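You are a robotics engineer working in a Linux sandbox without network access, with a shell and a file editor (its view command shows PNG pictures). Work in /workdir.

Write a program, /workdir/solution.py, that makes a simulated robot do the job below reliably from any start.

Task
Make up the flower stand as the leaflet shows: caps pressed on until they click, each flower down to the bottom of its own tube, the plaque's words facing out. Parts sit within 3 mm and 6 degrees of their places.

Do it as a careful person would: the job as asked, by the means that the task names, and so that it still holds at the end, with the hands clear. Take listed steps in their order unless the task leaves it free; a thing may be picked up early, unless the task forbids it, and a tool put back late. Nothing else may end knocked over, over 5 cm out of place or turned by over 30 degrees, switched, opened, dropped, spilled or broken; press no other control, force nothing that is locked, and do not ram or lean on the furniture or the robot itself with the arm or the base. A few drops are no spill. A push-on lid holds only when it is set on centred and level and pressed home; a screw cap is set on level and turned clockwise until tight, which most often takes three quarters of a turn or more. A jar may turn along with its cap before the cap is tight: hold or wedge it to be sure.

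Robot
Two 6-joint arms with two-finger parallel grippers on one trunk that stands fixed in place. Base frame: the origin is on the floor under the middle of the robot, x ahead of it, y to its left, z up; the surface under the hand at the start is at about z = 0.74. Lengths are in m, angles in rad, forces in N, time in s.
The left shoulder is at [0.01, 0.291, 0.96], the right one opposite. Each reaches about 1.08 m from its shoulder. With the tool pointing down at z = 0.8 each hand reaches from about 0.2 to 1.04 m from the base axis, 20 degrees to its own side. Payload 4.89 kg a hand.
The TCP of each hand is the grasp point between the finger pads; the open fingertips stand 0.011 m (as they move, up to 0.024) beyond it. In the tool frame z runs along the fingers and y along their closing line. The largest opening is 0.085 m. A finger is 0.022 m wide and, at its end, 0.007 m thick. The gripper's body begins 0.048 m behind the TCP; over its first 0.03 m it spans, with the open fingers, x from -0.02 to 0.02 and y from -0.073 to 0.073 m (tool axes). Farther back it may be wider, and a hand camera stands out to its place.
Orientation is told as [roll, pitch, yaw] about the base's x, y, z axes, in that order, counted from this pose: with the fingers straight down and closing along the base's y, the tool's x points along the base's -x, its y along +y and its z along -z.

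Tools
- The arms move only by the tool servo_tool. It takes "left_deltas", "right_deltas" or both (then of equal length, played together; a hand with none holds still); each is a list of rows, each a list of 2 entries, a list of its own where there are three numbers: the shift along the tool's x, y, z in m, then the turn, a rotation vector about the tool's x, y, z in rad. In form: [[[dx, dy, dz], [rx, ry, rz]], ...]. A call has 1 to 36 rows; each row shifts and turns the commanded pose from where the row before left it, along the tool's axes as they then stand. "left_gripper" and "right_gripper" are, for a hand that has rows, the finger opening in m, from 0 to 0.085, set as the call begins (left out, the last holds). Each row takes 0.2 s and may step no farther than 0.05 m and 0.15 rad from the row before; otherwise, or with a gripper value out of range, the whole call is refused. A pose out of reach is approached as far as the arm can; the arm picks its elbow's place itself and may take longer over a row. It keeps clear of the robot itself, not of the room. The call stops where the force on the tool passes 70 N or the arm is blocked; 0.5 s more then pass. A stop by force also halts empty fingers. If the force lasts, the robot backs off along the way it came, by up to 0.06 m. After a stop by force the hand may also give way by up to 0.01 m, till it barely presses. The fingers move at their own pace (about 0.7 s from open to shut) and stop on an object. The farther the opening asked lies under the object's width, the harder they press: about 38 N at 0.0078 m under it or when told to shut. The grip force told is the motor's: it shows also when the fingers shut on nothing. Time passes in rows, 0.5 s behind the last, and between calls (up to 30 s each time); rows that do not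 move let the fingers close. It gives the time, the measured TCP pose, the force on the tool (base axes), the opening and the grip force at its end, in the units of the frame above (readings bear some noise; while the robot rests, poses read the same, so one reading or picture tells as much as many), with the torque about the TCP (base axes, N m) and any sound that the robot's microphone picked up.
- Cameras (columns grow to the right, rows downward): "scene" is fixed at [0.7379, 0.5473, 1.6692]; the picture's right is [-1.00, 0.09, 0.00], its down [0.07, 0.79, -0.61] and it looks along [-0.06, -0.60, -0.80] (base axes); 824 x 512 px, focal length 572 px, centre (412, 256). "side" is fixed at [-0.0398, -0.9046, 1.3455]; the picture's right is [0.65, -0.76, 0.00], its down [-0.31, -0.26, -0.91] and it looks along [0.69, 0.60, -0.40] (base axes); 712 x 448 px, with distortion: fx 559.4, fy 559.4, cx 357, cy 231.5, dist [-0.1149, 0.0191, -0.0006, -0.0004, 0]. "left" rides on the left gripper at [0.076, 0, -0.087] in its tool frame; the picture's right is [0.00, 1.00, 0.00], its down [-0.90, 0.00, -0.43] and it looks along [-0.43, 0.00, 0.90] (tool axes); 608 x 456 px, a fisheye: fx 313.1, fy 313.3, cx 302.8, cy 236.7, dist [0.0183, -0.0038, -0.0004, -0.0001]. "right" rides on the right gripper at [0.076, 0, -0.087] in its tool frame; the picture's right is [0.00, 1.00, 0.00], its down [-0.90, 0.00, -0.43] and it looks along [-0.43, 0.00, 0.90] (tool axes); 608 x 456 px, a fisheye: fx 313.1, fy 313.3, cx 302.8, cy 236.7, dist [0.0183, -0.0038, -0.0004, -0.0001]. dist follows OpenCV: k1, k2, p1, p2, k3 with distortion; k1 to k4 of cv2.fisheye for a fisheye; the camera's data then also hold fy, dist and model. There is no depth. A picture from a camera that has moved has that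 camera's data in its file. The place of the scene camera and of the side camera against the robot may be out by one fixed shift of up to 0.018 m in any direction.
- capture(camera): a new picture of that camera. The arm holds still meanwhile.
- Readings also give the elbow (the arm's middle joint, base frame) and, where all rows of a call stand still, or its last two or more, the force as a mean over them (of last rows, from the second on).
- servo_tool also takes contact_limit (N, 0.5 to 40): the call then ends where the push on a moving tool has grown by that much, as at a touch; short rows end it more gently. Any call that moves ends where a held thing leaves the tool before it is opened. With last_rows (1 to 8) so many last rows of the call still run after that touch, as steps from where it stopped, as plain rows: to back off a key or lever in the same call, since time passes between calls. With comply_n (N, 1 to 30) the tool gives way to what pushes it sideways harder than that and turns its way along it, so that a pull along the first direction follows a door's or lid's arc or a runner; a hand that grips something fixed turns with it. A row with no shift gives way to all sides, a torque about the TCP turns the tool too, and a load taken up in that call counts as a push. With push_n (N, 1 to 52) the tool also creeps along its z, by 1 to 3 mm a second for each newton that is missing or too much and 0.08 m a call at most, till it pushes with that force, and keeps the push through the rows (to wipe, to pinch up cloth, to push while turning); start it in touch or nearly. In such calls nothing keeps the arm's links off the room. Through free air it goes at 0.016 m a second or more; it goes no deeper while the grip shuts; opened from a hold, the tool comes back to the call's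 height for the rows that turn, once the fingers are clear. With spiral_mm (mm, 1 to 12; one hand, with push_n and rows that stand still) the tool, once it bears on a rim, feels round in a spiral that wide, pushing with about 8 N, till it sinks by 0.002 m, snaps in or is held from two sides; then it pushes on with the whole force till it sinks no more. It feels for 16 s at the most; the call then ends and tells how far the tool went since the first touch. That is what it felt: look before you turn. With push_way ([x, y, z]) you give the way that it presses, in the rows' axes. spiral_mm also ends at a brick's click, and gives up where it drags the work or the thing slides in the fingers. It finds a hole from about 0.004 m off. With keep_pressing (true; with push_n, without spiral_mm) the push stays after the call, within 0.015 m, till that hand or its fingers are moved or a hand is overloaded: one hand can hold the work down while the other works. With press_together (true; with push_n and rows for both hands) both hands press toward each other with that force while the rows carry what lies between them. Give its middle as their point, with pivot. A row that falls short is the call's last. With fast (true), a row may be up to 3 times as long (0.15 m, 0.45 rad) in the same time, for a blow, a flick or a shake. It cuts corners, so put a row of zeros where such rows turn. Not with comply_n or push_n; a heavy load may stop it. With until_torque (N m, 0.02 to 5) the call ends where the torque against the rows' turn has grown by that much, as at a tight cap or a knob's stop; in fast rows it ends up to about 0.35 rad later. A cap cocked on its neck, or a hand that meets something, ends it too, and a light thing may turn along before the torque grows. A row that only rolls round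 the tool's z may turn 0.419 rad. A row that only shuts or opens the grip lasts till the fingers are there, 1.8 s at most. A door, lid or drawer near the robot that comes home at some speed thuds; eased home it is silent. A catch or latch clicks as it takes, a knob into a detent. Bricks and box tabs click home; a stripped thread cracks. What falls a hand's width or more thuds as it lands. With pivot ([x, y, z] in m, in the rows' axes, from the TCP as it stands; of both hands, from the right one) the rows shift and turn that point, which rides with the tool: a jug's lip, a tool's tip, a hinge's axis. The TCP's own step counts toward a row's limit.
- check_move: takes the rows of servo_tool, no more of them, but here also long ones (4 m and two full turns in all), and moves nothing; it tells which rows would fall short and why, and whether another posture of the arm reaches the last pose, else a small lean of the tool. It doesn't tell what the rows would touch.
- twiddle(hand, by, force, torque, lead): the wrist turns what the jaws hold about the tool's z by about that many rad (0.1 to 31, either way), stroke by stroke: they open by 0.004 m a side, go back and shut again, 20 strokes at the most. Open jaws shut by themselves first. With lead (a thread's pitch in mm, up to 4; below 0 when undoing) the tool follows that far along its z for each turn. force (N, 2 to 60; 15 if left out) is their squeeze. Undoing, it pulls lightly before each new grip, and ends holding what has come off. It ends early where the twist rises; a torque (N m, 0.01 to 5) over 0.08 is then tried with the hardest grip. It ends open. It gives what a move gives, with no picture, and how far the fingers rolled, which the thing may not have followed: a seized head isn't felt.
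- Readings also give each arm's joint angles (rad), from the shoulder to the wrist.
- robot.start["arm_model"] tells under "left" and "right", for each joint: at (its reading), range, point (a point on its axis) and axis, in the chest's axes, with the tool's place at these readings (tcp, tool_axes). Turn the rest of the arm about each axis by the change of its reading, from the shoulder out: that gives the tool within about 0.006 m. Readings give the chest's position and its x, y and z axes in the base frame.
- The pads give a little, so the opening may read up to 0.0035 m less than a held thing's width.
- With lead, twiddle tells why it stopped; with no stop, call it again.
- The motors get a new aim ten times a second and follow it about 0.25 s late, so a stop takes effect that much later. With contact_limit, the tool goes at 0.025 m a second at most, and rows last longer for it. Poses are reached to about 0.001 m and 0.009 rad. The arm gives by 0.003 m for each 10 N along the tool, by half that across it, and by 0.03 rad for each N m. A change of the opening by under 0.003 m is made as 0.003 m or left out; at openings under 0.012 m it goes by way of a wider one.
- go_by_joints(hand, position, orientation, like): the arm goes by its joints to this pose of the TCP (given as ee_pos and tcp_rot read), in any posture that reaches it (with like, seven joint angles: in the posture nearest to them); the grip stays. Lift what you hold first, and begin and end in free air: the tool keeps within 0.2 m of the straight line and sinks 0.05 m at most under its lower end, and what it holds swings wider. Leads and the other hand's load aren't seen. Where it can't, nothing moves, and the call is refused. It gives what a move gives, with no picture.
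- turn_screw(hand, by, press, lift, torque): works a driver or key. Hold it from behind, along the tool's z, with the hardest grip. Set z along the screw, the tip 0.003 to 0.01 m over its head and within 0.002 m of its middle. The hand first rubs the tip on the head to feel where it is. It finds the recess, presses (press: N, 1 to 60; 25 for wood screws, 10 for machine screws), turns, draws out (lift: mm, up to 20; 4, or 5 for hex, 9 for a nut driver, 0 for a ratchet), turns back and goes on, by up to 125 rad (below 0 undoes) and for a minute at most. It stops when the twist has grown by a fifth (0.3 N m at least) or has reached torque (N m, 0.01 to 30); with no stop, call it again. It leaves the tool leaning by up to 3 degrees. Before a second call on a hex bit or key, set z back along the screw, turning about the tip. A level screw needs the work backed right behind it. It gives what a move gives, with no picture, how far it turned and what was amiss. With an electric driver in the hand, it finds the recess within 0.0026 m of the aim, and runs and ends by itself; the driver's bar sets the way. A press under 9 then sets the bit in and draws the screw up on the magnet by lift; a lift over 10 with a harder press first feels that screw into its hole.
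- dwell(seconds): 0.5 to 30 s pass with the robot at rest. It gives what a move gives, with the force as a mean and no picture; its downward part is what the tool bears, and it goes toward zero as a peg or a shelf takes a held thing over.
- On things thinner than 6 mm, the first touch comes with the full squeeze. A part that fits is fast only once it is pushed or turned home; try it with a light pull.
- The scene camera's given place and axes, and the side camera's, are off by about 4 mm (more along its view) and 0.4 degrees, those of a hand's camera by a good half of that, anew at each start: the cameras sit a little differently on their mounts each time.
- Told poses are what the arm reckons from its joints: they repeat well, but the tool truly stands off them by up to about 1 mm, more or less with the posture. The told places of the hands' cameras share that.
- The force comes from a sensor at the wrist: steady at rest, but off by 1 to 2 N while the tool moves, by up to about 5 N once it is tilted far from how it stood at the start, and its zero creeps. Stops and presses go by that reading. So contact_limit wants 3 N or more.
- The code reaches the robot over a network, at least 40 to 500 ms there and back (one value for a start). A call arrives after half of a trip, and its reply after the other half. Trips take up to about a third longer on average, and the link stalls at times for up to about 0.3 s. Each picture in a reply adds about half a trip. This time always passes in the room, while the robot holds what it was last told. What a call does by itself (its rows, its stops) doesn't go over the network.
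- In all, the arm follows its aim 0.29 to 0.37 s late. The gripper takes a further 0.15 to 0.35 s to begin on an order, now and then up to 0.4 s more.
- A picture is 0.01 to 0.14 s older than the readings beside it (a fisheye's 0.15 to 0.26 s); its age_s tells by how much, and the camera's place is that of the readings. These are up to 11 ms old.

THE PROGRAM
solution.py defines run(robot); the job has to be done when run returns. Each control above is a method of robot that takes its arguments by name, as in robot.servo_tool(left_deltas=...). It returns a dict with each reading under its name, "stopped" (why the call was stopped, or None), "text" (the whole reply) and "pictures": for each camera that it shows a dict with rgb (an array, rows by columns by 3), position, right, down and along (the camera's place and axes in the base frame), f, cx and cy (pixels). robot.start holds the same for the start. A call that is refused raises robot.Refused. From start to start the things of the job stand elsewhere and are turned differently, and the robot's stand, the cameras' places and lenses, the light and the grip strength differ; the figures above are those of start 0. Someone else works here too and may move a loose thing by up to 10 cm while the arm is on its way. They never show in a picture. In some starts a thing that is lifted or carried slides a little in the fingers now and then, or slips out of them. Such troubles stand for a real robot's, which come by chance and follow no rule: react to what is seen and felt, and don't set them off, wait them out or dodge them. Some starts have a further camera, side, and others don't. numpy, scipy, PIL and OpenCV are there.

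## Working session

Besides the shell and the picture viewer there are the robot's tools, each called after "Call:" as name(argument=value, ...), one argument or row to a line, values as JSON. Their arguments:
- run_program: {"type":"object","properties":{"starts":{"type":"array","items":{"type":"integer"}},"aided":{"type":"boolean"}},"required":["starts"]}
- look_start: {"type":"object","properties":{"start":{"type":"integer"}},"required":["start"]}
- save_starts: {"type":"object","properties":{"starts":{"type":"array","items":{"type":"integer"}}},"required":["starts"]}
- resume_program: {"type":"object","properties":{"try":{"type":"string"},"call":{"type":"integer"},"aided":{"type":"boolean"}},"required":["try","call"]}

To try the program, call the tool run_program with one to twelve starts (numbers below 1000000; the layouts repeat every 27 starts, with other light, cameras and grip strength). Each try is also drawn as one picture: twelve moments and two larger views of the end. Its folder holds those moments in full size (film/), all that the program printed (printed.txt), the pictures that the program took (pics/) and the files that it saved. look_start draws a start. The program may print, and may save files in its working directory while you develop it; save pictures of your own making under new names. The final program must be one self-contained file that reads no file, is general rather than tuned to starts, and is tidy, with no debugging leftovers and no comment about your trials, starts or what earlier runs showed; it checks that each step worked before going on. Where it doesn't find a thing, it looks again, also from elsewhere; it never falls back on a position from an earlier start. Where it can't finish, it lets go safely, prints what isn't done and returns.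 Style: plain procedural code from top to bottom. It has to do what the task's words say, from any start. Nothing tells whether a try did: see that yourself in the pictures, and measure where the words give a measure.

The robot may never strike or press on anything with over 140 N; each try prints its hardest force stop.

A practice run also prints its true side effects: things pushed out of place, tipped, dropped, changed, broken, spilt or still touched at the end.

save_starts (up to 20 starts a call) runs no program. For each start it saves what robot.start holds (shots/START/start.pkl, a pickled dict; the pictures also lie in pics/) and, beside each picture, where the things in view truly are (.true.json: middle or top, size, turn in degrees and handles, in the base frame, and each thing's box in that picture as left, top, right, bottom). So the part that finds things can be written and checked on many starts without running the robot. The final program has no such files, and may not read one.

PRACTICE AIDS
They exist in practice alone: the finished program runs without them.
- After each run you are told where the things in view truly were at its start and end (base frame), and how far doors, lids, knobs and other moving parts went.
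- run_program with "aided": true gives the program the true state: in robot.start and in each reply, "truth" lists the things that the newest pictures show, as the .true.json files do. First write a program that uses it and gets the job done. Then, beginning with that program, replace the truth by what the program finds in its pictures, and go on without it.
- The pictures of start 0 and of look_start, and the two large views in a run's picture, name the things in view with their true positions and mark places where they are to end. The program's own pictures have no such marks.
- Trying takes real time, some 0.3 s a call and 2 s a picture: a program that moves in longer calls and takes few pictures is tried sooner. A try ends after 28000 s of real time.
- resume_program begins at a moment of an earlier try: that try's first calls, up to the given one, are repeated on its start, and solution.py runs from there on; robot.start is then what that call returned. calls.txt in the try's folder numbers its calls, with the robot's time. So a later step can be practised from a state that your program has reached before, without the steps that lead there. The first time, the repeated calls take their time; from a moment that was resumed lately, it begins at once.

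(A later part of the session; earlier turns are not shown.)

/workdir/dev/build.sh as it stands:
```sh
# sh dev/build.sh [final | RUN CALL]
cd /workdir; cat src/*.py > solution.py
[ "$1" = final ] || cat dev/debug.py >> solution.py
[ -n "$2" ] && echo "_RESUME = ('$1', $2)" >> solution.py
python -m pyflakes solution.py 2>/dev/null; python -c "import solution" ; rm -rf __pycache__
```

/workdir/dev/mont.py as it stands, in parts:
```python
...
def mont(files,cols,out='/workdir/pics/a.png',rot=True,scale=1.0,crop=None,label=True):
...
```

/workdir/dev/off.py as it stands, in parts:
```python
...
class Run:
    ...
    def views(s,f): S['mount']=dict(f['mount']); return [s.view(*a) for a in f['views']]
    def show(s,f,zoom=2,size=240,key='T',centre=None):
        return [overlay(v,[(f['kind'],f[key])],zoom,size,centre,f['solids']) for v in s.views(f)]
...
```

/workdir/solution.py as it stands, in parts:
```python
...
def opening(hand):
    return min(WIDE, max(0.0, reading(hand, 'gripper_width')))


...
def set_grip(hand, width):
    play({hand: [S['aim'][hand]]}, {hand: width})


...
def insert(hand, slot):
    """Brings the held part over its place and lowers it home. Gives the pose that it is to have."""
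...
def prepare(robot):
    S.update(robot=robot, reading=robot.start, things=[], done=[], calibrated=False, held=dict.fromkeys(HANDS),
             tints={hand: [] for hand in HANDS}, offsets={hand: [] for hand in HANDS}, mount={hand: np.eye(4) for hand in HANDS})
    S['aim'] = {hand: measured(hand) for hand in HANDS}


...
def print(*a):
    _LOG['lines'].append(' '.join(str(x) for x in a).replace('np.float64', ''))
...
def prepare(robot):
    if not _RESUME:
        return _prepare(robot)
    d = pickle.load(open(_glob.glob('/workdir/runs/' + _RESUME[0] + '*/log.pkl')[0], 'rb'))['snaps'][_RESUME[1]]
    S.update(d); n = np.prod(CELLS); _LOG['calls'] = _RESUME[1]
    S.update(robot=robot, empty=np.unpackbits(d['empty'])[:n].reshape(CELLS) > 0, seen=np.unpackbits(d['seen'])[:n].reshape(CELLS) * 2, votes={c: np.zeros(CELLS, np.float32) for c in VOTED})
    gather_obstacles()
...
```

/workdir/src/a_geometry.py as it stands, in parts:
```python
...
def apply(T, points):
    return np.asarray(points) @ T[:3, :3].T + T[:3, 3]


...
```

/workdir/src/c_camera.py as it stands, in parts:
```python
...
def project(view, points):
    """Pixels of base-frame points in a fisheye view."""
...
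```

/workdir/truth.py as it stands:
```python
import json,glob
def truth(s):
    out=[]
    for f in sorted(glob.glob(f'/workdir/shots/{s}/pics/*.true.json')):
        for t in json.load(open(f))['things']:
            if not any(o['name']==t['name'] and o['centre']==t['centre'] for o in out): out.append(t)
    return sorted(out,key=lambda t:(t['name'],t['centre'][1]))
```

Call:
run_program(
  starts=[1,3,4,6,7,8,10,12],
)

```text
start 1: the program ran to its end; ended at 348 s after 194 calls; force stops 0; side effects: none; picture: runs/028_start1/film.png
truly, at the start (base frame, m): slate stand base middle [0.62, -0.053, 0.752], turned -87.0 degrees; stand post middle [0.693, 0.451, 0.78], turned -114.0 degrees; stand post middle [0.351, 0.169, 0.78], turned 3.0 degrees; top rail middle [0.509, 0.01, 0.746], turned -96.0 degrees; water tube middle [0.744, 0.383, 0.805], turned -87.0 degrees; short rose middle [0.469, -0.274, 0.752], turned 167.0 degrees; water tube middle [0.747, 0.323, 0.805], turned -87.0 degrees; short daisy middle [0.849, -0.434, 0.754], turned 180.0 degrees; water tube middle [0.751, 0.263, 0.805], turned -87.0 degrees; short gerbera middle [0.682, -0.548, 0.755], turned -24.0 degrees; water tube middle [0.754, 0.204, 0.805], turned -87.0 degrees; short carnation middle [0.617, -0.471, 0.754], turned 177.0 degrees; gift plaque middle [0.595, -0.29, 0.772], turned -83.0 degrees; tube cap middle [0.664, 0.36, 0.747], turned 157.0 degrees; tube cap middle [0.526, 0.214, 0.747], turned -156.0 degrees; tube cap middle [0.429, 0.064, 0.747], turned 3.0 degrees
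truly, at the end (base frame, m): slate stand base middle [0.62, -0.053, 0.752], turned -87.0 degrees; stand post middle [0.693, 0.451, 0.78], turned -114.0 degrees; stand post middle [0.351, 0.169, 0.78], turned 3.0 degrees; top rail middle [0.509, 0.01, 0.746], turned -96.0 degrees; water tube middle [0.744, 0.383, 0.805], turned -87.0 degrees; short rose middle [0.471, -0.275, 0.752], turned 166.0 degrees; water tube middle [0.747, 0.323, 0.805], turned -87.0 degrees; short daisy middle [0.849, -0.434, 0.754], turned 180.0 degrees; water tube middle [0.751, 0.263, 0.805], turned -87.0 degrees; short gerbera middle [0.682, -0.548, 0.755], turned -24.0 degrees; water tube middle [0.754, 0.204, 0.805], turned -87.0 degrees; short carnation middle [0.617, -0.471, 0.754], turned 177.0 degrees; gift plaque middle [0.595, -0.29, 0.772], turned -83.0 degrees; tube cap middle [0.664, 0.36, 0.747], turned 157.0 degrees; tube cap middle [0.526, 0.214, 0.747], turned -156.0 degrees; tube cap middle [0.429, 0.064, 0.747], turned 3.0 degrees
placed 0 cpu 13 |

start 3: the program ran to its end; ended at 340 s after 194 calls; force stops 0; side effects: none; picture: runs/028_start3/film.png
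truly, at the start (base frame, m): slate stand base middle [0.61, -0.057, 0.752], turned -91.0 degrees; stand post middle [0.9, 0.21, 0.78], turned 128.0 degrees; stand post middle [0.461, 0.308, 0.78], turned -32.0 degrees; top rail middle [0.428, -0.222, 0.746], turned 72.0 degrees; water tube middle [0.746, 0.319, 0.805], turned -96.0 degrees; short rose middle [0.578, -0.464, 0.752], turned -100.0 degrees; water tube middle [0.74, 0.259, 0.805], turned -96.0 degrees; short daisy middle [0.858, -0.438, 0.754], turned 2.0 degrees; water tube middle [0.734, 0.199, 0.805], turned -96.0 degrees; short gerbera middle [0.806, -0.381, 0.755], turned 77.0 degrees; water tube middle [0.728, 0.14, 0.805], turned -96.0 degrees; short carnation middle [0.757, -0.163, 0.755], turned 143.0 degrees; gift plaque middle [0.549, -0.336, 0.772], turned -100.0 degrees; tube cap middle [0.773, -0.048, 0.747], turned 85.0 degrees; tube cap middle [0.695, -0.083, 0.747], turned 59.0 degrees; tube cap middle [0.489, -0.011, 0.747], turned -1.0 degrees
truly, at the end (base frame, m): slate stand base middle [0.61, -0.057, 0.752], turned -91.0 degrees; stand post middle [0.9, 0.21, 0.78], turned 128.0 degrees; stand post middle [0.461, 0.308, 0.78], turned -32.0 degrees; top rail middle [0.428, -0.222, 0.746], turned 72.0 degrees; water tube middle [0.746, 0.319, 0.805], turned -96.0 degrees; short rose middle [0.578, -0.465, 0.752], turned -100.0 degrees; water tube middle [0.74, 0.259, 0.805], turned -96.0 degrees; short daisy middle [0.858, -0.438, 0.754], turned 2.0 degrees; water tube middle [0.734, 0.199, 0.805], turned -96.0 degrees; short gerbera middle [0.806, -0.381, 0.755], turned 77.0 degrees; water tube middle [0.728, 0.14, 0.805], turned -96.0 degrees; short carnation middle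 [0.757, -0.163, 0.755], turned 143.0 degrees; gift plaque middle [0.549, -0.336, 0.772], turned -100.0 degrees; tube cap middle [0.773, -0.048, 0.747], turned 85.0 degrees; tube cap middle [0.695, -0.083, 0.747], turned 59.0 degrees; tube cap middle [0.489, -0.011, 0.747], turned -1.0 degrees
placed 0 cpu 13 |

start 4: the program ran to its end; ended at 266 s after 194 calls; force stops 0; side effects: none; picture: runs/028_start4/film.png
truly, at the start (base frame, m): slate stand base middle [0.759, 0.016, 0.752], turned -89.0 degrees; stand post middle [0.908, 0.166, 0.78], turned 176.0 degrees; stand post middle [0.545, 0.169, 0.78], turned -86.0 degrees; top rail middle [0.651, -0.088, 0.746], turned 98.0 degrees; water tube middle [0.903, 0.445, 0.805], turned -90.0 degrees; short rose middle [0.883, -0.099, 0.752], turned 43.0 degrees; water tube middle [0.903, 0.385, 0.805], turned -90.0 degrees; short daisy middle [0.91, -0.461, 0.754], turned 144.0 degrees; water tube middle [0.902, 0.325, 0.805], turned -90.0 degrees; short gerbera middle [0.743, -0.448, 0.755], turned 148.0 degrees; water tube middle [0.902, 0.265, 0.805], turned -90.0 degrees; short carnation middle [1.02, -0.338, 0.754], turned -162.0 degrees; gift plaque middle [0.747, -0.258, 0.772], turned -76.0 degrees; tube cap middle [0.6, 0.114, 0.747], turned 16.0 degrees; tube cap middle [0.644, 0.174, 0.747], turned -90.0 degrees; tube cap middle [0.975, 0.3, 0.747], turned 23.0 degrees
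truly, at the end (base frame, m): slate stand base middle [0.759, 0.016, 0.752], turned -89.0 degrees; stand post middle [0.908, 0.166, 0.78], turned 176.0 degrees; stand post middle [0.545, 0.169, 0.78], turned -86.0 degrees; top rail middle [0.651, -0.088, 0.746], turned 98.0 degrees; water tube middle [0.903, 0.445, 0.805], turned -90.0 degrees; short rose middle [0.881, -0.099, 0.752], turned 42.0 degrees; water tube middle [0.903, 0.385, 0.805], turned -90.0 degrees; short daisy middle [0.91, -0.461, 0.754], turned 144.0 degrees; water tube middle [0.902, 0.325, 0.805], turned -90.0 degrees; short gerbera middle [0.743, -0.448, 0.755], turned 148.0 degrees; water tube middle [0.902, 0.265, 0.805], turned -90.0 degrees; short carnation middle [1.02, -0.338, 0.754], turned -162.0 degrees; gift plaque middle [0.747, -0.258, 0.772], turned -76.0 degrees; tube cap middle [0.6, 0.114, 0.747], turned 16.0 degrees; tube cap middle [0.644, 0.174, 0.747], turned -90.0 degrees; tube cap middle [0.975, 0.3, 0.747], turned 23.0 degrees
placed 0 cpu 13 |

start 6: the program ran to its end; ended at 364 s after 194 calls; force stops 0; side effects: none; picture: runs/028_start6/film.png
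truly, at the start (base frame, m): slate stand base middle [0.666, -0.145, 0.752], turned -91.0 degrees; stand post middle [0.816, -0.026, 0.78], turned 127.0 degrees; stand post middle [0.758, 0.393, 0.78], turned 67.0 degrees; top rail middle [0.553, -0.115, 0.746], turned -89.0 degrees; water tube middle [0.769, 0.297, 0.805], turned -86.0 degrees; short rose middle [0.413, -0.32, 0.752], turned 131.0 degrees; water tube middle [0.772, 0.237, 0.805], turned -86.0 degrees; short daisy middle [0.797, -0.638, 0.754], turned -84.0 degrees; water tube middle [0.776, 0.177, 0.805], turned -86.0 degrees; short gerbera middle [0.635, -0.575, 0.755], turned 84.0 degrees; water tube middle [0.78, 0.117, 0.805], turned -86.0 degrees; short carnation middle [0.883, -0.537, 0.755], turned 14.0 degrees; gift plaque middle [0.691, -0.388, 0.772], turned -71.0 degrees; tube cap middle [0.572, 0.205, 0.747], turned -111.0 degrees; tube cap middle [0.755, -0.136, 0.747], turned 172.0 degrees; tube cap middle [0.632, 0.257, 0.747], turned -16.0 degrees
truly, at the end (base frame, m): slate stand base middle [0.666, -0.145, 0.752], turned -91.0 degrees; stand post middle [0.816, -0.026, 0.78], turned 127.0 degrees; stand post middle [0.758, 0.393, 0.78], turned 67.0 degrees; top rail middle [0.553, -0.115, 0.746], turned -89.0 degrees; water tube middle [0.769, 0.297, 0.805], turned -86.0 degrees; short rose middle [0.412, -0.321, 0.752], turned 130.0 degrees; water tube middle [0.772, 0.237, 0.805], turned -86.0 degrees; short daisy middle [0.797, -0.638, 0.754], turned -84.0 degrees; water tube middle [0.776, 0.177, 0.805], turned -86.0 degrees; short gerbera middle [0.635, -0.575, 0.755], turned 84.0 degrees; water tube middle [0.78, 0.117, 0.805], turned -86.0 degrees; short carnation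 middle [0.883, -0.537, 0.755], turned 14.0 degrees; gift plaque middle [0.691, -0.388, 0.772], turned -71.0 degrees; tube cap middle [0.572, 0.205, 0.747], turned -111.0 degrees; tube cap middle [0.755, -0.136, 0.747], turned 172.0 degrees; tube cap middle [0.632, 0.257, 0.747], turned -16.0 degrees
placed 0 cpu 13 |

start 7: the program ran to its end; ended at 278 s after 194 calls; force stops 0; side effects: none; picture: runs/028_start7/film.png
truly, at the start (base frame, m): slate stand base middle [0.61, 0.094, 0.752], turned -83.0 degrees; stand post middle [0.494, 0.479, 0.78], turned -100.0 degrees; stand post middle [0.557, 0.404, 0.78], turned -168.0 degrees; top rail middle [0.477, -0.022, 0.746], turned -84.0 degrees; water tube middle [0.752, 0.497, 0.805], turned -99.0 degrees; short rose middle [0.462, -0.219, 0.752], turned 43.0 degrees; water tube middle [0.742, 0.438, 0.805], turned -99.0 degrees; short daisy middle [0.748, -0.464, 0.754], turned -99.0 degrees; water tube middle [0.733, 0.379, 0.805], turned -99.0 degrees; short gerbera middle [0.867, -0.22, 0.755], turned -121.0 degrees; water tube middle [0.723, 0.32, 0.805], turned -99.0 degrees; short carnation middle [0.726, 0.06, 0.755], turned 0.0 degrees; gift plaque middle [0.598, -0.172, 0.772], turned -95.0 degrees; tube cap middle [0.479, 0.324, 0.747], turned 37.0 degrees; tube cap middle [0.478, 0.408, 0.747], turned -71.0 degrees; tube cap middle [0.852, 0.483, 0.747], turned -156.0 degrees
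truly, at the end (base frame, m): slate stand base middle [0.61, 0.094, 0.752], turned -83.0 degrees; stand post middle [0.494, 0.479, 0.78], turned -100.0 degrees; stand post middle [0.557, 0.404, 0.78], turned -168.0 degrees; top rail middle [0.477, -0.022, 0.746], turned -84.0 degrees; water tube middle [0.752, 0.497, 0.805], turned -99.0 degrees; short rose middle [0.461, -0.22, 0.752], turned 43.0 degrees; water tube middle [0.742, 0.438, 0.805], turned -99.0 degrees; short daisy middle [0.748, -0.464, 0.754], turned -99.0 degrees; water tube middle [0.733, 0.379, 0.805], turned -99.0 degrees; short gerbera middle [0.867, -0.22, 0.755], turned -121.0 degrees; water tube middle [0.723, 0.32, 0.805], turned -99.0 degrees; short carnation middle [0.726, 0.06, 0.755], turned 0.0 degrees; gift plaque middle [0.598, -0.172, 0.772], turned -95.0 degrees; tube cap middle [0.479, 0.324, 0.747], turned 37.0 degrees; tube cap middle [0.478, 0.408, 0.747], turned -71.0 degrees; tube cap middle [0.852, 0.483, 0.747], turned -156.0 degrees
placed 0 cpu 13 |

start 8: the program ran to its end; ended at 48 s after 28 calls; force stops 0; side effects: none; picture: runs/028_start8/film.png
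truly, at the start (base frame, m): slate stand base middle [0.696, -0.02, 0.752], turned -91.0 degrees; stand post middle [0.713, 0.45, 0.78], turned 82.0 degrees; stand post middle [0.838, -0.055, 0.78], turned -126.0 degrees; top rail middle [0.608, -0.03, 0.746], turned -90.0 degrees; water tube middle [0.839, 0.408, 0.805], turned -87.0 degrees; short rose middle [0.754, -0.391, 0.752], turned -179.0 degrees; water tube middle [0.843, 0.348, 0.805], turned -87.0 degrees; short daisy middle [0.632, -0.461, 0.754], turned -77.0 degrees; water tube middle [0.846, 0.288, 0.805], turned -87.0 degrees; short gerbera middle [0.931, -0.338, 0.755], turned 6.0 degrees; water tube middle [0.85, 0.228, 0.805], turned -87.0 degrees; short carnation middle [0.598, -0.23, 0.755], turned 97.0 degrees; gift plaque middle [0.684, -0.301, 0.772], turned -81.0 degrees; tube cap middle [0.83, 0.148, 0.747], turned 111.0 degrees; tube cap middle [0.601, 0.167, 0.747], turned 88.0 degrees; tube cap middle [0.509, -0.075, 0.747], turned 60.0 degrees
truly, at the end (base frame, m): slate stand base middle [0.696, -0.02, 0.752], turned -91.0 degrees; stand post middle [0.713, 0.45, 0.78], turned 82.0 degrees; stand post middle [0.838, -0.055, 0.78], turned -126.0 degrees; top rail middle [0.608, -0.03, 0.746], turned -90.0 degrees; water tube middle [0.839, 0.408, 0.805], turned -87.0 degrees; short rose middle [0.74, -0.466, 0.798], turned 179.0 degrees; water tube middle [0.843, 0.348, 0.805], turned -87.0 degrees; short daisy middle [0.632, -0.461, 0.754], turned -77.0 degrees; water tube middle [0.846, 0.288, 0.805], turned -87.0 degrees; short gerbera middle [0.931, -0.338, 0.755], turned 6.0 degrees; water tube middle [0.85, 0.228, 0.805], turned -87.0 degrees; short carnation middle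 [0.598, -0.23, 0.755], turned 97.0 degrees; gift plaque middle [0.684, -0.301, 0.772], turned -81.0 degrees; tube cap middle [0.83, 0.148, 0.747], turned 111.0 degrees; tube cap middle [0.601, 0.167, 0.747], turned 88.0 degrees; tube cap middle [0.509, -0.075, 0.747], turned 60.0 degrees
placed 0 cpu 12 | CRASH Traceback (most recent call last):
  File "solution.py", line 1668, in run
    _run(_Counted(robot))
    ~~~~^^^^^^^^^^^^^^^^^
  File "solution.py", line 1687, in _run
    inspect(hand, thing, p

start 10: the program ran to its end; ended at 319 s after 194 calls; force stops 0; side effects: none; picture: runs/028_start10/film.png
truly, at the start (base frame, m): slate stand base middle [0.683, -0.124, 0.752], turned -91.0 degrees; stand post middle [0.802, -0.002, 0.781], turned 9.0 degrees; stand post middle [0.951, 0.243, 0.78], turned -89.0 degrees; top rail middle [0.49, -0.174, 0.746], turned -134.0 degrees; water tube middle [0.83, 0.289, 0.805], turned -92.0 degrees; short rose middle [0.894, -0.544, 0.752], turned -1.0 degrees; water tube middle [0.828, 0.229, 0.805], turned -92.0 degrees; short daisy middle [0.961, -0.474, 0.754], turned -174.0 degrees; water tube middle [0.825, 0.17, 0.805], turned -92.0 degrees; short gerbera middle [0.798, -0.143, 0.756], turned -143.0 degrees; water tube middle [0.823, 0.11, 0.805], turned -92.0 degrees; short carnation middle [0.691, -0.542, 0.754], turned -22.0 degrees; gift plaque middle [0.598, -0.411, 0.772], turned -52.0 degrees; tube cap middle [0.552, 0.082, 0.747], turned 157.0 degrees; tube cap middle [0.812, -0.062, 0.747], turned -90.0 degrees; tube cap middle [0.664, 0.192, 0.747], turned -180.0 degrees
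truly, at the end (base frame, m): slate stand base middle [0.683, -0.124, 0.752], turned -91.0 degrees; stand post middle [0.802, -0.002, 0.781], turned 9.0 degrees; stand post middle [0.951, 0.243, 0.78], turned -89.0 degrees; top rail middle [0.49, -0.174, 0.746], turned -134.0 degrees; water tube middle [0.83, 0.289, 0.805], turned -92.0 degrees; short rose middle [0.893, -0.54, 0.752], turned -1.0 degrees; water tube middle [0.828, 0.229, 0.805], turned -92.0 degrees; short daisy middle [0.961, -0.474, 0.754], turned -174.0 degrees; water tube middle [0.825, 0.17, 0.805], turned -92.0 degrees; short gerbera middle [0.798, -0.143, 0.756], turned -143.0 degrees; water tube middle [0.823, 0.11, 0.805], turned -92.0 degrees; short carnation middle [0.691, -0.542, 0.754], turned -22.0 degrees; gift plaque middle [0.598, -0.411, 0.772], turned -52.0 degrees; tube cap middle [0.552, 0.082, 0.747], turned 157.0 degrees; tube cap middle [0.812, -0.062, 0.747], turned -90.0 degrees; tube cap middle [0.664, 0.192, 0.747], turned -180.0 degrees
placed 0 cpu 13 |

start 12: the program ran to its end; ended at 354 s after 195 calls; force stops 0; side effects: none; picture: runs/028_start12/film.png
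truly, at the start (base frame, m): slate stand base middle [0.703, -0.087, 0.752], turned -85.0 degrees; stand post middle [0.826, 0.02, 0.78], turned 112.0 degrees; stand post middle [0.542, 0.33, 0.78], turned 23.0 degrees; top rail middle [0.604, -0.093, 0.746], turned -89.0 degrees; water tube middle [0.855, 0.297, 0.805], turned -93.0 degrees; short rose middle [0.524, -0.44, 0.752], turned -69.0 degrees; water tube middle [0.852, 0.237, 0.805], turned -93.0 degrees; short daisy middle [0.898, -0.598, 0.754], turned 98.0 degrees; water tube middle [0.849, 0.177, 0.805], turned -93.0 degrees; short gerbera middle [0.816, -0.122, 0.755], turned 69.0 degrees; water tube middle [0.845, 0.117, 0.805], turned -93.0 degrees; short carnation middle [0.708, -0.555, 0.754], turned 146.0 degrees; gift plaque middle [0.683, -0.349, 0.772], turned -77.0 degrees; tube cap middle [0.506, -0.136, 0.747], turned 4.0 degrees; tube cap middle [0.478, 0.104, 0.747], turned -139.0 degrees; tube cap middle [0.679, 0.115, 0.747], turned -178.0 degrees
truly, at the end (base frame, m): slate stand base middle [0.703, -0.087, 0.752], turned -85.0 degrees; stand post middle [0.826, 0.02, 0.78], turned 112.0 degrees; stand post middle [0.542, 0.33, 0.78], turned 23.0 degrees; top rail middle [0.604, -0.093, 0.746], turned -89.0 degrees; water tube middle [0.855, 0.297, 0.805], turned -93.0 degrees; short rose middle [0.524, -0.439, 0.752], turned -69.0 degrees; water tube middle [0.852, 0.237, 0.805], turned -93.0 degrees; short daisy middle [0.898, -0.598, 0.754], turned 98.0 degrees; water tube middle [0.849, 0.177, 0.805], turned -93.0 degrees; short gerbera middle [0.816, -0.122, 0.755], turned 69.0 degrees; water tube middle [0.845, 0.117, 0.805], turned -93.0 degrees; short carnation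 middle [0.708, -0.555, 0.754], turned 146.0 degrees; gift plaque middle [0.683, -0.349, 0.772], turned -77.0 degrees; tube cap middle [0.506, -0.136, 0.747], turned 4.0 degrees; tube cap middle [0.478, 0.104, 0.747], turned -139.0 degrees; tube cap middle [0.679, 0.115, 0.747], turned -178.0 degrees
placed 0 cpu 13 |
```

```bash
cd /workdir && for s in 1 3 4 6 7 8 10 12; do echo "=== $s"; grep -E " W |hand|CRASH" runs/028_start$s/log.txt | cut -d' ' -f2- ; done
```

```text
=== 1
hand left
W 5.4 4.8/3 5.9/0 5.9/0 5.9/0 5.6/0 5.9/0 6.4/0 4.8/2
W 5.1 5.9/0 5.9/0 5.9/0 5.6/0 5.6/0 4.8/3 5.9/0 5.9/0
W 4.9 5.6/0 5.6/0 5.3/0 4.8/2 4.8/4 4.8/4 5.3/0 4.8/4
W 4.7 4.8/4 4.8/5 4.8/4 4.8/4 4.8/5 4.8/4 4.8/5 4.8/5
W 4.5 4.8/4 4.8/4 4.8/5 4.8/4 4.8/4 4.8/4 4.8/4 4.8/4
W 4.3 4.5/4 4.8/4 4.5/4 4.5/4 4.8/5 4.5/4 4.5/4 4.5/4
W 4.1 4.5/29 4.5/28 4.5/28 4.5/28 4.5/29 4.5/28 4.5/28 4.5/28
W 3.9 4.5/28 4.5/28 4.5/28 4.5/28 4.5/28 4.5/28 4.5/28 4.5/28
W 3.6 4.5/28 4.5/29 4.5/28 4.5/28 4.5/28 4.5/28 4.5/28 4.5/29
W 3.3 4.5/28 4.5/28 4.5/28 4.5/28 4.5/28 4.5/28 4.5/28 4.5/29
=== 3
hand right
W 5.4 5.6/0 5.2/0 4.8/2 6.0/0 6.0/0 6.0/0 4.8/2 6.0/0
W 5.1 6.0/0 6.0/0 6.0/0 6.0/0 6.0/0 4.8/3 4.8/3 6.0/0
W 4.9 4.8/4 4.8/4 4.8/4 4.8/4 4.8/4 4.8/2 5.6/0 5.2/0
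W 4.7 4.8/2 4.8/4 4.8/4 4.8/4 4.8/4 4.8/4 4.8/4 4.8/4
W 4.5 4.8/4 4.8/4 4.8/4 4.8/4 4.8/4 4.8/4 4.8/4 4.8/4
W 4.3 4.8/4 4.8/4 4.8/4 4.8/4 4.8/4 4.8/4 4.8/4 4.8/4
W 4.1 4.8/4 4.8/4 4.8/4 4.8/4 4.8/4 4.8/4 4.8/4 4.8/4
W 3.9 4.8/4 4.8/4 4.8/4 4.8/4 4.8/4 4.8/4 4.8/3 4.8/4
W 3.6 4.4/26 4.4/25 4.4/26 4.8/26 4.4/26 4.4/25 4.4/26 4.8/26
W 3.3 4.4/25 4.4/25 4.4/25 4.4/26 4.8/26 4.4/26 4.4/26 4.4/25
=== 4
hand right
W 5.4 4.9/1 5.9/0 5.9/0 5.9/0 5.9/0 5.9/0 5.9/0 6.3/0
W 5.1 4.9/2 5.9/0 5.9/0 5.9/0 5.9/0 5.3/0 4.9/1 5.9/0
W 4.9 4.9/6 4.9/5 4.9/5 4.9/5 4.9/5 4.9/4 5.3/0 4.9/2
W 4.7 4.9/5 4.9/5 4.9/5 4.9/5 4.9/4 4.9/5 4.9/5 4.9/5
W 4.5 4.9/6 4.9/5 4.9/5 4.9/5 4.9/5 4.9/5 4.9/5 4.9/6
W 4.3 4.9/5 4.9/5 4.9/5 4.9/5 4.9/5 4.9/5 4.9/6 4.9/5
W 4.1 4.9/5 4.9/5 4.9/5 4.9/5 4.9/5 4.9/5 4.9/5 4.9/5
W 3.9 4.9/5 4.9/5 4.9/5 4.9/5 4.9/5 4.9/5 4.9/5 4.9/5
W 3.6 4.6/31 4.6/31 4.6/32 4.6/32 4.6/31 4.9/32 4.6/31 4.9/32
W 3.3 4.6/32 4.9/32 4.6/32 4.6/31 4.6/31 4.6/31 4.6/31 4.9/32
=== 6
hand left
W 5.4 5.6/0 4.8/1 6.0/0 6.0/0 6.0/0 5.6/0 6.0/0 6.0/0
W 5.1 6.0/0 6.0/0 4.8/6 6.0/0 6.0/0 4.8/5 5.6/0 5.6/0
W 4.9 4.4/40 4.8/6 4.8/7 4.8/6 4.8/6 5.6/0 5.6/0 5.6/0
W 4.7 4.1/40 4.8/6 4.8/6 4.8/6 4.8/6 4.8/7 4.8/7 4.8/7
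W 4.5 4.8/6 4.8/6 4.8/7 4.8/6 4.8/7 4.8/7 4.8/6 4.8/7
W 4.3 4.8/6 4.8/7 4.8/6 4.8/6 4.8/6 4.8/6 4.8/6 4.8/6
W 4.1 4.8/6 4.8/7 4.8/7 4.8/6 4.8/6 4.8/6 4.8/6 4.8/6
W 3.9 4.8/6 4.8/7 4.8/7 4.8/6 4.8/6 4.8/7 4.8/7 4.8/7
W 3.6 4.4/6 4.4/6 4.4/6 4.4/6 4.4/6 4.4/6 4.4/7 4.4/7
W 3.3 4.1/39 4.1/40 4.1/40 4.4/41 4.4/41 4.4/40 4.4/40 4.1/40
=== 7
hand left
W 5.4 6.0/0 6.4/0 4.8/1 6.0/0 6.0/0 5.6/0 6.4/0 4.8/2
W 5.1 6.0/0 6.0/0 6.0/0 5.6/0 5.6/0 4.8/4 5.6/0 5.6/0
W 4.9 4.4/28 4.8/5 4.8/5 4.8/5 4.8/4 5.6/0 4.8/3 4.8/4
W 4.7 4.8/5 4.8/5 4.8/5 4.8/5 4.8/5 4.8/5 4.8/4 4.8/5
W 4.5 4.8/4 4.8/4 4.8/5 4.8/5 4.8/5 4.8/5 4.8/4 4.8/5
W 4.3 4.8/5 4.8/5 4.8/5 4.8/5 4.8/5 4.8/5 4.8/4 4.8/5
W 4.1 4.4/28 4.4/28 4.4/29 4.8/28 4.8/28 4.4/29 4.4/29 4.4/28
W 3.9 4.4/28 4.4/29 4.8/29 4.4/28 4.4/29 4.8/29 4.8/30 4.8/29
W 3.6 4.4/29 4.4/29 4.4/29 4.4/29 4.4/28 4.4/29 4.4/29 4.4/29
W 3.3 4.4/28 4.4/28 4.4/28 4.8/29 4.4/29 4.4/29 4.8/29 4.8/29
=== 8
CRASH Traceback (most recent call last):
   inspect(hand, thing, plan['pick'])
=== 10
hand right
W 5.4 6.1/0 6.1/0 6.1/0 5.5/0 5.5/0 5.2/2 6.4/0 5.2/3
W 5.1 6.1/0 6.1/0 6.1/0 6.1/0 5.2/6 5.2/4 5.5/0 5.2/1
W 4.9 5.2/7 5.2/6 5.2/7 5.2/7 5.2/7 5.2/6 5.2/4 5.2/6
W 4.7 5.2/6 5.2/6 5.2/6 5.2/7 5.2/7 5.2/7 5.2/6 5.2/6
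W 4.5 5.2/7 5.2/6 5.2/6 5.2/7 5.2/7 5.2/6 5.2/6 5.2/6
W 4.3 5.2/6 5.2/7 5.2/6 5.2/6 5.2/6 5.2/7 5.2/6 5.2/6
W 4.1 5.2/6 5.2/6 5.2/7 5.2/7 4.9/6 5.2/6 5.2/6 5.2/6
W 3.9 5.2/7 5.2/7 5.2/7 4.9/6 5.2/6 4.9/6 5.2/7 5.2/7
W 3.6 4.3/38 4.3/39 4.3/38 4.3/39 4.3/38 4.9/38 4.9/38 4.3/38
W 3.3 4.3/38 4.3/38 4.3/38 4.3/39 4.3/38 4.3/38 4.3/38 4.3/38
=== 12
hand right
W 5.4 4.8/1 6.0/0 6.0/0 6.0/0 5.5/0 4.8/1 4.8/1 6.0/0
W 5.1 6.0/0 6.0/0 5.5/0 5.5/0 4.8/1 5.5/0 4.8/1 6.0/0
W 4.9 6.0/0 6.0/0 5.5/0 5.5/0 4.8/2 6.0/0 5.5/0 5.3/0
W 4.7 4.8/3 4.8/4 4.8/4 4.8/5 4.8/4 4.8/4 4.8/4 4.8/4
W 4.5 4.8/4 4.8/4 4.8/4 4.8/4 4.8/4 4.8/4 4.8/4 4.8/4
W 4.3 4.8/4 4.8/4 4.8/4 4.8/4 4.8/5 4.8/5 4.8/4 4.8/4
W 4.1 4.8/4 4.8/4 4.8/4 4.8/4 4.8/4 4.8/4 4.8/4 4.8/4
W 3.9 4.8/4 4.8/4 4.8/4 4.8/4 4.8/4 4.8/4 4.8/4 4.8/4
W 3.6 4.3/27 4.3/28 4.3/27 4.3/28 4.3/27 4.3/27 4.3/27 4.3/28
W 3.3 4.3/28 4.3/28 4.3/28 4.3/28 4.3/27 4.3/28 4.3/28 4.3/27
```

```bash
cd /workdir
cat > dev/exp8.py <<'EOF'
def _g(*mms):
    out = []
    for mm in mms:
        set_grip('left', mm * 1e-3); out.append('%.1f' % (opening('left') * 1e3))
    return ','.join(out)
def _run(robot):
    prepare(robot)
    print('a', *[_g(0, 29, 10, 4.6) for _ in range(6)])
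    print('b', *[_g(85, 29, 10, 4.6) for _ in range(6)])
    print('c', *[_g(10, 4.6) for _ in range(14)])
    print('d', *[_g(29, 4.6) for _ in range(14)])
    print('e', *['%g>' % w + _g(0, w)[4:] for w in np.arange(8, 14.1, 0.5)])
    print('f', *['%g>' % w + _g(85, w)[5:] for w in np.arange(3, 10.1, 0.5)])
    print('g', *['%g>' % w + _g(0, 12, w)[4:] for w in np.arange(3, 8.1, 0.5)])
EOF
sh dev/build.sh && cat dev/exp8.py >> solution.py
```

```text
(no output)
```

Call:
run_program(
  starts=[6,7],
)

```text
start 6: the program crashed; ended at 339 s after 193 calls; force stops 0; side effects: none; picture: runs/029_start6/film.png
truly, at the start (base frame, m): slate stand base middle [0.666, -0.145, 0.752], turned -91.0 degrees; stand post middle [0.816, -0.026, 0.78], turned 127.0 degrees; stand post middle [0.758, 0.393, 0.78], turned 67.0 degrees; top rail middle [0.553, -0.115, 0.746], turned -89.0 degrees; water tube middle [0.769, 0.297, 0.805], turned -86.0 degrees; short rose middle [0.413, -0.32, 0.752], turned 131.0 degrees; water tube middle [0.772, 0.237, 0.805], turned -86.0 degrees; short daisy middle [0.797, -0.638, 0.754], turned -84.0 degrees; water tube middle [0.776, 0.177, 0.805], turned -86.0 degrees; short gerbera middle [0.635, -0.575, 0.755], turned 84.0 degrees; water tube middle [0.78, 0.117, 0.805], turned -86.0 degrees; short carnation middle [0.883, -0.537, 0.755], turned 14.0 degrees; gift plaque middle [0.691, -0.388, 0.772], turned -71.0 degrees; tube cap middle [0.572, 0.205, 0.747], turned -111.0 degrees; tube cap middle [0.755, -0.136, 0.747], turned 172.0 degrees; tube cap middle [0.632, 0.257, 0.747], turned -16.0 degrees
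truly, at the end (base frame, m): slate stand base middle [0.666, -0.145, 0.752], turned -91.0 degrees; stand post middle [0.816, -0.026, 0.78], turned 127.0 degrees; stand post middle [0.758, 0.393, 0.78], turned 67.0 degrees; top rail middle [0.553, -0.115, 0.746], turned -89.0 degrees; water tube middle [0.769, 0.297, 0.805], turned -86.0 degrees; short rose middle [0.413, -0.32, 0.752], turned 131.0 degrees; water tube middle [0.772, 0.237, 0.805], turned -86.0 degrees; short daisy middle [0.797, -0.638, 0.754], turned -84.0 degrees; water tube middle [0.776, 0.177, 0.805], turned -86.0 degrees; short gerbera middle [0.635, -0.575, 0.755], turned 84.0 degrees; water tube middle [0.78, 0.117, 0.805], turned -86.0 degrees; short carnation middle [0.883, -0.537, 0.755], turned 14.0 degrees; gift plaque middle [0.691, -0.388, 0.772], turned -71.0 degrees; tube cap middle [0.572, 0.205, 0.747], turned -111.0 degrees; tube cap middle [0.755, -0.136, 0.747], turned 172.0 degrees; tube cap middle [0.632, 0.257, 0.747], turned -16.0 degrees
Traceback (most recent call last):
  File "solution.py", line 1671, in run
    _LOG['state'] = _snap()
                    ~~~~~^^
  File "solution.py", line 1646, in _snap
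    d['empty'] = np.packbits(S['empty']); d['seen'] = np.packbits(S['seen'] > 1)
                             ~^^^^^^^^^
KeyError: 'empty'

start 7: the program crashed; ended at 289 s after 193 calls; force stops 0; side effects: none; picture: runs/029_start7/film.png
truly, at the start (base frame, m): slate stand base middle [0.61, 0.094, 0.752], turned -83.0 degrees; stand post middle [0.494, 0.479, 0.78], turned -100.0 degrees; stand post middle [0.557, 0.404, 0.78], turned -168.0 degrees; top rail middle [0.477, -0.022, 0.746], turned -84.0 degrees; water tube middle [0.752, 0.497, 0.805], turned -99.0 degrees; short rose middle [0.462, -0.219, 0.752], turned 43.0 degrees; water tube middle [0.742, 0.438, 0.805], turned -99.0 degrees; short daisy middle [0.748, -0.464, 0.754], turned -99.0 degrees; water tube middle [0.733, 0.379, 0.805], turned -99.0 degrees; short gerbera middle [0.867, -0.22, 0.755], turned -121.0 degrees; water tube middle [0.723, 0.32, 0.805], turned -99.0 degrees; short carnation middle [0.726, 0.06, 0.755], turned 0.0 degrees; gift plaque middle [0.598, -0.172, 0.772], turned -95.0 degrees; tube cap middle [0.479, 0.324, 0.747], turned 37.0 degrees; tube cap middle [0.478, 0.408, 0.747], turned -71.0 degrees; tube cap middle [0.852, 0.483, 0.747], turned -156.0 degrees
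truly, at the end (base frame, m): slate stand base middle [0.61, 0.094, 0.752], turned -83.0 degrees; stand post middle [0.494, 0.479, 0.78], turned -100.0 degrees; stand post middle [0.557, 0.404, 0.78], turned -168.0 degrees; top rail middle [0.477, -0.022, 0.746], turned -84.0 degrees; water tube middle [0.752, 0.497, 0.805], turned -99.0 degrees; short rose middle [0.462, -0.219, 0.752], turned 43.0 degrees; water tube middle [0.742, 0.438, 0.805], turned -99.0 degrees; short daisy middle [0.748, -0.464, 0.754], turned -99.0 degrees; water tube middle [0.733, 0.379, 0.805], turned -99.0 degrees; short gerbera middle [0.867, -0.22, 0.755], turned -121.0 degrees; water tube middle [0.723, 0.32, 0.805], turned -99.0 degrees; short carnation middle [0.726, 0.06, 0.755], turned 0.0 degrees; gift plaque middle [0.598, -0.172, 0.772], turned -95.0 degrees; tube cap middle [0.479, 0.324, 0.747], turned 37.0 degrees; tube cap middle [0.478, 0.408, 0.747], turned -71.0 degrees; tube cap middle [0.852, 0.483, 0.747], turned -156.0 degrees
Traceback (most recent call last):
  File "solution.py", line 1671, in run
    _LOG['state'] = _snap()
                    ~~~~~^^
  File "solution.py", line 1646, in _snap
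    d['empty'] = np.packbits(S['empty']); d['seen'] = np.packbits(S['seen'] > 1)
                             ~^^^^^^^^^
KeyError: 'empty'
```

```bash
cd /workdir && for s in 6 7; do echo "=== $s"; cut -d' ' -f2- runs/029_start$s/log.txt ; done; cat runs/028_start8/log.txt | cut -c1-200 | tail -8; ls runs/028_start8/pics runs/028_start8/film; cat dev/mont.py
```

```text
=== 6
=== 7
    ~~~~^^^^^^^^^^^^^^^^^
  File "solution.py", line 1687, in _run
    inspect(hand, thing, plan['pick'])
    ~~~~~~~^^^^^^^^^^^^^^^^^^^^^^^^^^^
  File "solution.py", line 1254, in inspect
    raise Trouble('the %s is not where it was seen' % kind)
<run_path>.Trouble: the rose is not where it was seen

runs/028_start8/film:
00_0s.png
01_6s.png
02_6s.png
03_12s.png
04_12s.png
05_19s.png
06_19s.png
07_37s.png
08_37s.png
09_43s.png
10_43s.png
11_48s.png

runs/028_start8/pics:
000_left.json
000_left.png
000_right.json
000_right.png
000_scene.json
000_scene.png
000_side.json
000_side.png
005_left.json
005_left.png
006_right.json
006_right.png
008_left.json
008_left.png
009_right.json
009_right.png
012_left.json
012_left.png
013_right.json
013_right.png
015_left.json
015_left.png
016_right.json
016_right.png
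019_left.json
019_left.png
020_right.json
020_right.png
022_left.json
022_left.png
023_right.json
023_right.png
029_right.json
029_right.png
031_right.json
031_right.png
033_right.json
033_right.png
import cv2,glob,numpy as np,sys
def mont(files,cols,out='/workdir/pics/a.png',rot=True,scale=1.0,crop=None,label=True):
    ims=[]
    for x in files:
        im=cv2.imread(x) if isinstance(x,str) else x
        if crop: im=im[crop[1]:crop[3],crop[0]:crop[2]]
        if rot: im=cv2.rotate(im,cv2.ROTATE_180)
        if scale!=1: im=cv2.resize(im,None,fx=scale,fy=scale,interpolation=cv2.INTER_CUBIC if scale>1 else cv2.INTER_AREA)
        im=np.ascontiguousarray(im)
        if label and isinstance(x,str): cv2.putText(im,x.split('/')[-1][:-4],(5,18),0,0.6,(0,0,255),2)
        ims.append(im)
    H=max(i.shape[0] for i in ims);W=max(i.shape[1] for i in ims)
    ims=[cv2.copyMakeBorder(i,0,H-i.shape[0],0,W-i.shape[1],0) for i in ims]
    while len(ims)%cols: ims.append(np.zeros_like(ims[0]))
    cv2.imwrite(out,np.vstack([np.hstack(ims[i:i+cols]) for i in range(0,len(ims),cols)]))cut: runs/029_start6/log.txt: No such file or directory
cut: runs/029_start7/log.txt: No such file or directory
```

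```bash
cd /workdir && sed -i "s/    _LOG\['state'\] = _snap()/    _LOG['state'] = _snap() if 'empty' in S else None/" dev/debug.py && sh dev/build.sh && cat dev/exp8.py >> solution.py && python -c "
import sys; sys.path.insert(0,'dev')
from mont import mont
r='runs/028_start8/pics/'
mont([r+'013_right.png',r+'029_right.png',r+'031_right.png',r+'033_right.png'],2)"; cat runs/028_start8/calls.txt | tail -12
```

```text
17 20.1 s capture
18 22.4 s servo_tool
19 22.7 s capture
20 23.2 s capture
21 36.8 s servo_tool
22 37.9 s servo_tool
23 43.1 s servo_tool
24 43.4 s capture
25 45.5 s servo_tool
26 45.7 s capture
27 47.4 s servo_tool
28 47.7 s capture
```

Call:
run_program(
  starts=[6],
)

```text
start 6: the program ran to its end; ended at 338 s after 193 calls; force stops 0; side effects: none; picture: runs/030_start6/film.png
truly, at the start (base frame, m): slate stand base middle [0.666, -0.145, 0.752], turned -91.0 degrees; stand post middle [0.816, -0.026, 0.78], turned 127.0 degrees; stand post middle [0.758, 0.393, 0.78], turned 67.0 degrees; top rail middle [0.553, -0.115, 0.746], turned -89.0 degrees; water tube middle [0.769, 0.297, 0.805], turned -86.0 degrees; short rose middle [0.413, -0.32, 0.752], turned 131.0 degrees; water tube middle [0.772, 0.237, 0.805], turned -86.0 degrees; short daisy middle [0.797, -0.638, 0.754], turned -84.0 degrees; water tube middle [0.776, 0.177, 0.805], turned -86.0 degrees; short gerbera middle [0.635, -0.575, 0.755], turned 84.0 degrees; water tube middle [0.78, 0.117, 0.805], turned -86.0 degrees; short carnation middle [0.883, -0.537, 0.755], turned 14.0 degrees; gift plaque middle [0.691, -0.388, 0.772], turned -71.0 degrees; tube cap middle [0.572, 0.205, 0.747], turned -111.0 degrees; tube cap middle [0.755,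 -0.136, 0.747], turned 172.0 degrees; tube cap middle [0.632, 0.257, 0.747], turned -16.0 degrees
truly, at the end (base frame, m): slate stand base middle [0.666, -0.145, 0.752], turned -91.0 degrees; stand post middle [0.816, -0.026, 0.78], turned 127.0 degrees; stand post middle [0.758, 0.393, 0.78], turned 67.0 degrees; top rail middle [0.553, -0.115, 0.746], turned -89.0 degrees; water tube middle [0.769, 0.297, 0.805], turned -86.0 degrees; short rose middle [0.413, -0.32, 0.752], turned 131.0 degrees; water tube middle [0.772, 0.237, 0.805], turned -86.0 degrees; short daisy middle [0.797, -0.638, 0.754], turned -84.0 degrees; water tube middle [0.776, 0.177, 0.805], turned -86.0 degrees; short gerbera middle [0.635, -0.575, 0.755], turned 84.0 degrees; water tube middle [0.78, 0.117, 0.805], turned -86.0 degrees; short carnation middle [0.883, -0.537, 0.755], turned 14.0 degrees; gift plaque middle [0.691, -0.388, 0.772], turned -71.0 degrees; tube cap middle [0.572, 0.205, 0.747], turned -111.0 degrees; tube cap middle [0.755, -0.136, 0.747], turned 172.0 degrees; tube cap middle [0.632, 0.257, 0.747], turned -16.0 degrees
placed 0 cpu 1 |
```

View /workdir/pics/a.png

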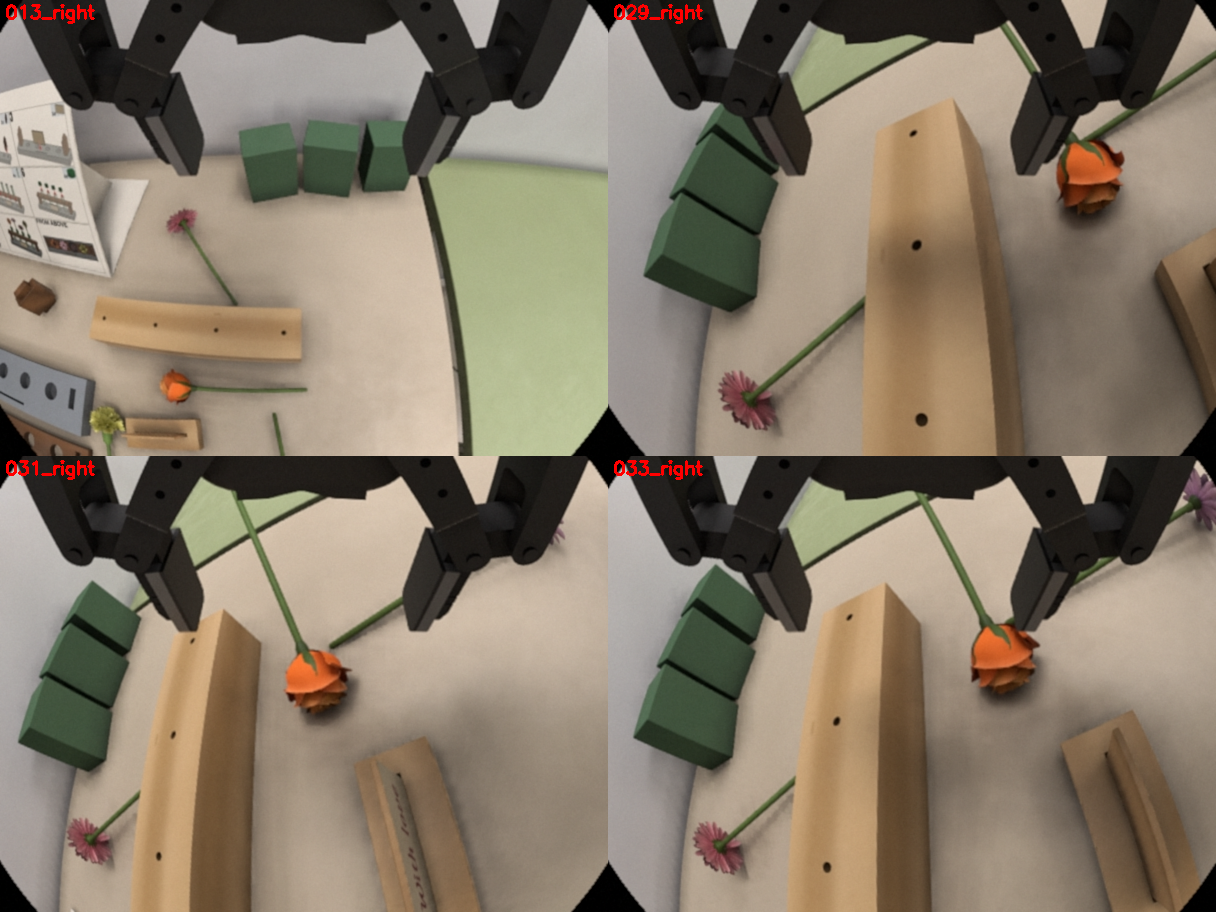

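```bash
cd /workdir && cut -d' ' -f2- runs/030_start6/log.txt
```

```text
a 0.0,28.7,10.0,4.1 0.0,28.7,10.0,4.1 0.0,28.7,10.0,4.1 0.0,28.7,10.0,4.1 0.0,28.7,10.0,4.1 0.0,28.7,10.0,4.1
b 85.0,29.2,10.0,4.4 85.0,28.7,10.0,4.1 85.0,29.2,10.4,4.8 85.0,29.2,10.4,4.8 84.8,28.7,9.5,4.1 84.8,28.7,10.0,4.1
c 10.0,4.4 10.4,4.4 9.2,4.4 10.4,4.4 9.2,4.4 10.4,4.8 10.0,4.1 10.0,4.1 10.0,4.4 10.4,5.3 10.0,4.1 10.0,4.4 10.4,4.8 9.5,5.3
d 29.2,4.4 28.4,5.3 29.2,4.4 29.6,4.8 28.7,4.1 28.7,4.1 28.7,4.1 28.7,3.6 28.7,5.6 29.6,5.3 29.2,4.1 29.2,4.4 29.2,4.8 28.7,3.6
e 8>8.0 8.5>8.0 9>10.0 9.5>10.0 10>10.0 10.5>10.9 11>10.9 11.5>12.1 12>12.1 12.5>12.8 13>12.8 13.5>13.9 14>13.9
f 3>2.7 3.5>2.7 4>4.4 4.5>4.4 5>6.0 5.5>5.3 6>5.3 6.5>6.5 7>7.1 7.5>7.7 8>7.7 8.5>8.8 9>8.0 9.5>9.5 10>10.4
g 3>12.1,2.0 3.5>12.1,4.1 4>12.1,4.1 4.5>12.1,4.1 5>12.1,6.0 5.5>12.1,6.0 6>12.1,6.0 6.5>12.1,6.0 7>12.1,8.0 7.5>12.1,8.0 8>12.1,8.0
```

```bash
cd /workdir
grep -n -E "look|short" runs/027_start3/log.txt; cat > /tmp/t.py <<'EOF'
exec(open('/workdir/dev/off.py').read())
r=Run('027_start3')
f=[f for f in r.log['fits'] if f['kind']=='rose'][-1]
print(f['T'][:3,3]*1000,f['T'][:3,2],f['support'], apply(f['T'],(0,0,.092))*1000)
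ims=r.show(f,zoom=2,size=None)
for v,im in zip(r.views(f),ims):
    for z in (0,.138,.148,.184):
        p=project(v,apply(f['T'],np.array([0,0,z])))*2; cv2.circle(im,tuple(p.round().astype(int).tolist()),4,(255,0,0),1)
mont(ims[:2],2,scale=0.7)
EOF
python /tmp/t.py
```

```text
13:12   look rose 0.94 [2.5 4.7]
64:63   look gerbera 0.9 [2.5 8.2]
75:74   look daisy 0.97 [1.2 3.9]
86:85   look carnation 0.88 [0.5 0.6]
[ 667.4  -478.27  743.23] [-0.98  0.15  0.12] 0.9360730593607306 [ 577.16 -464.03  754.08]
```

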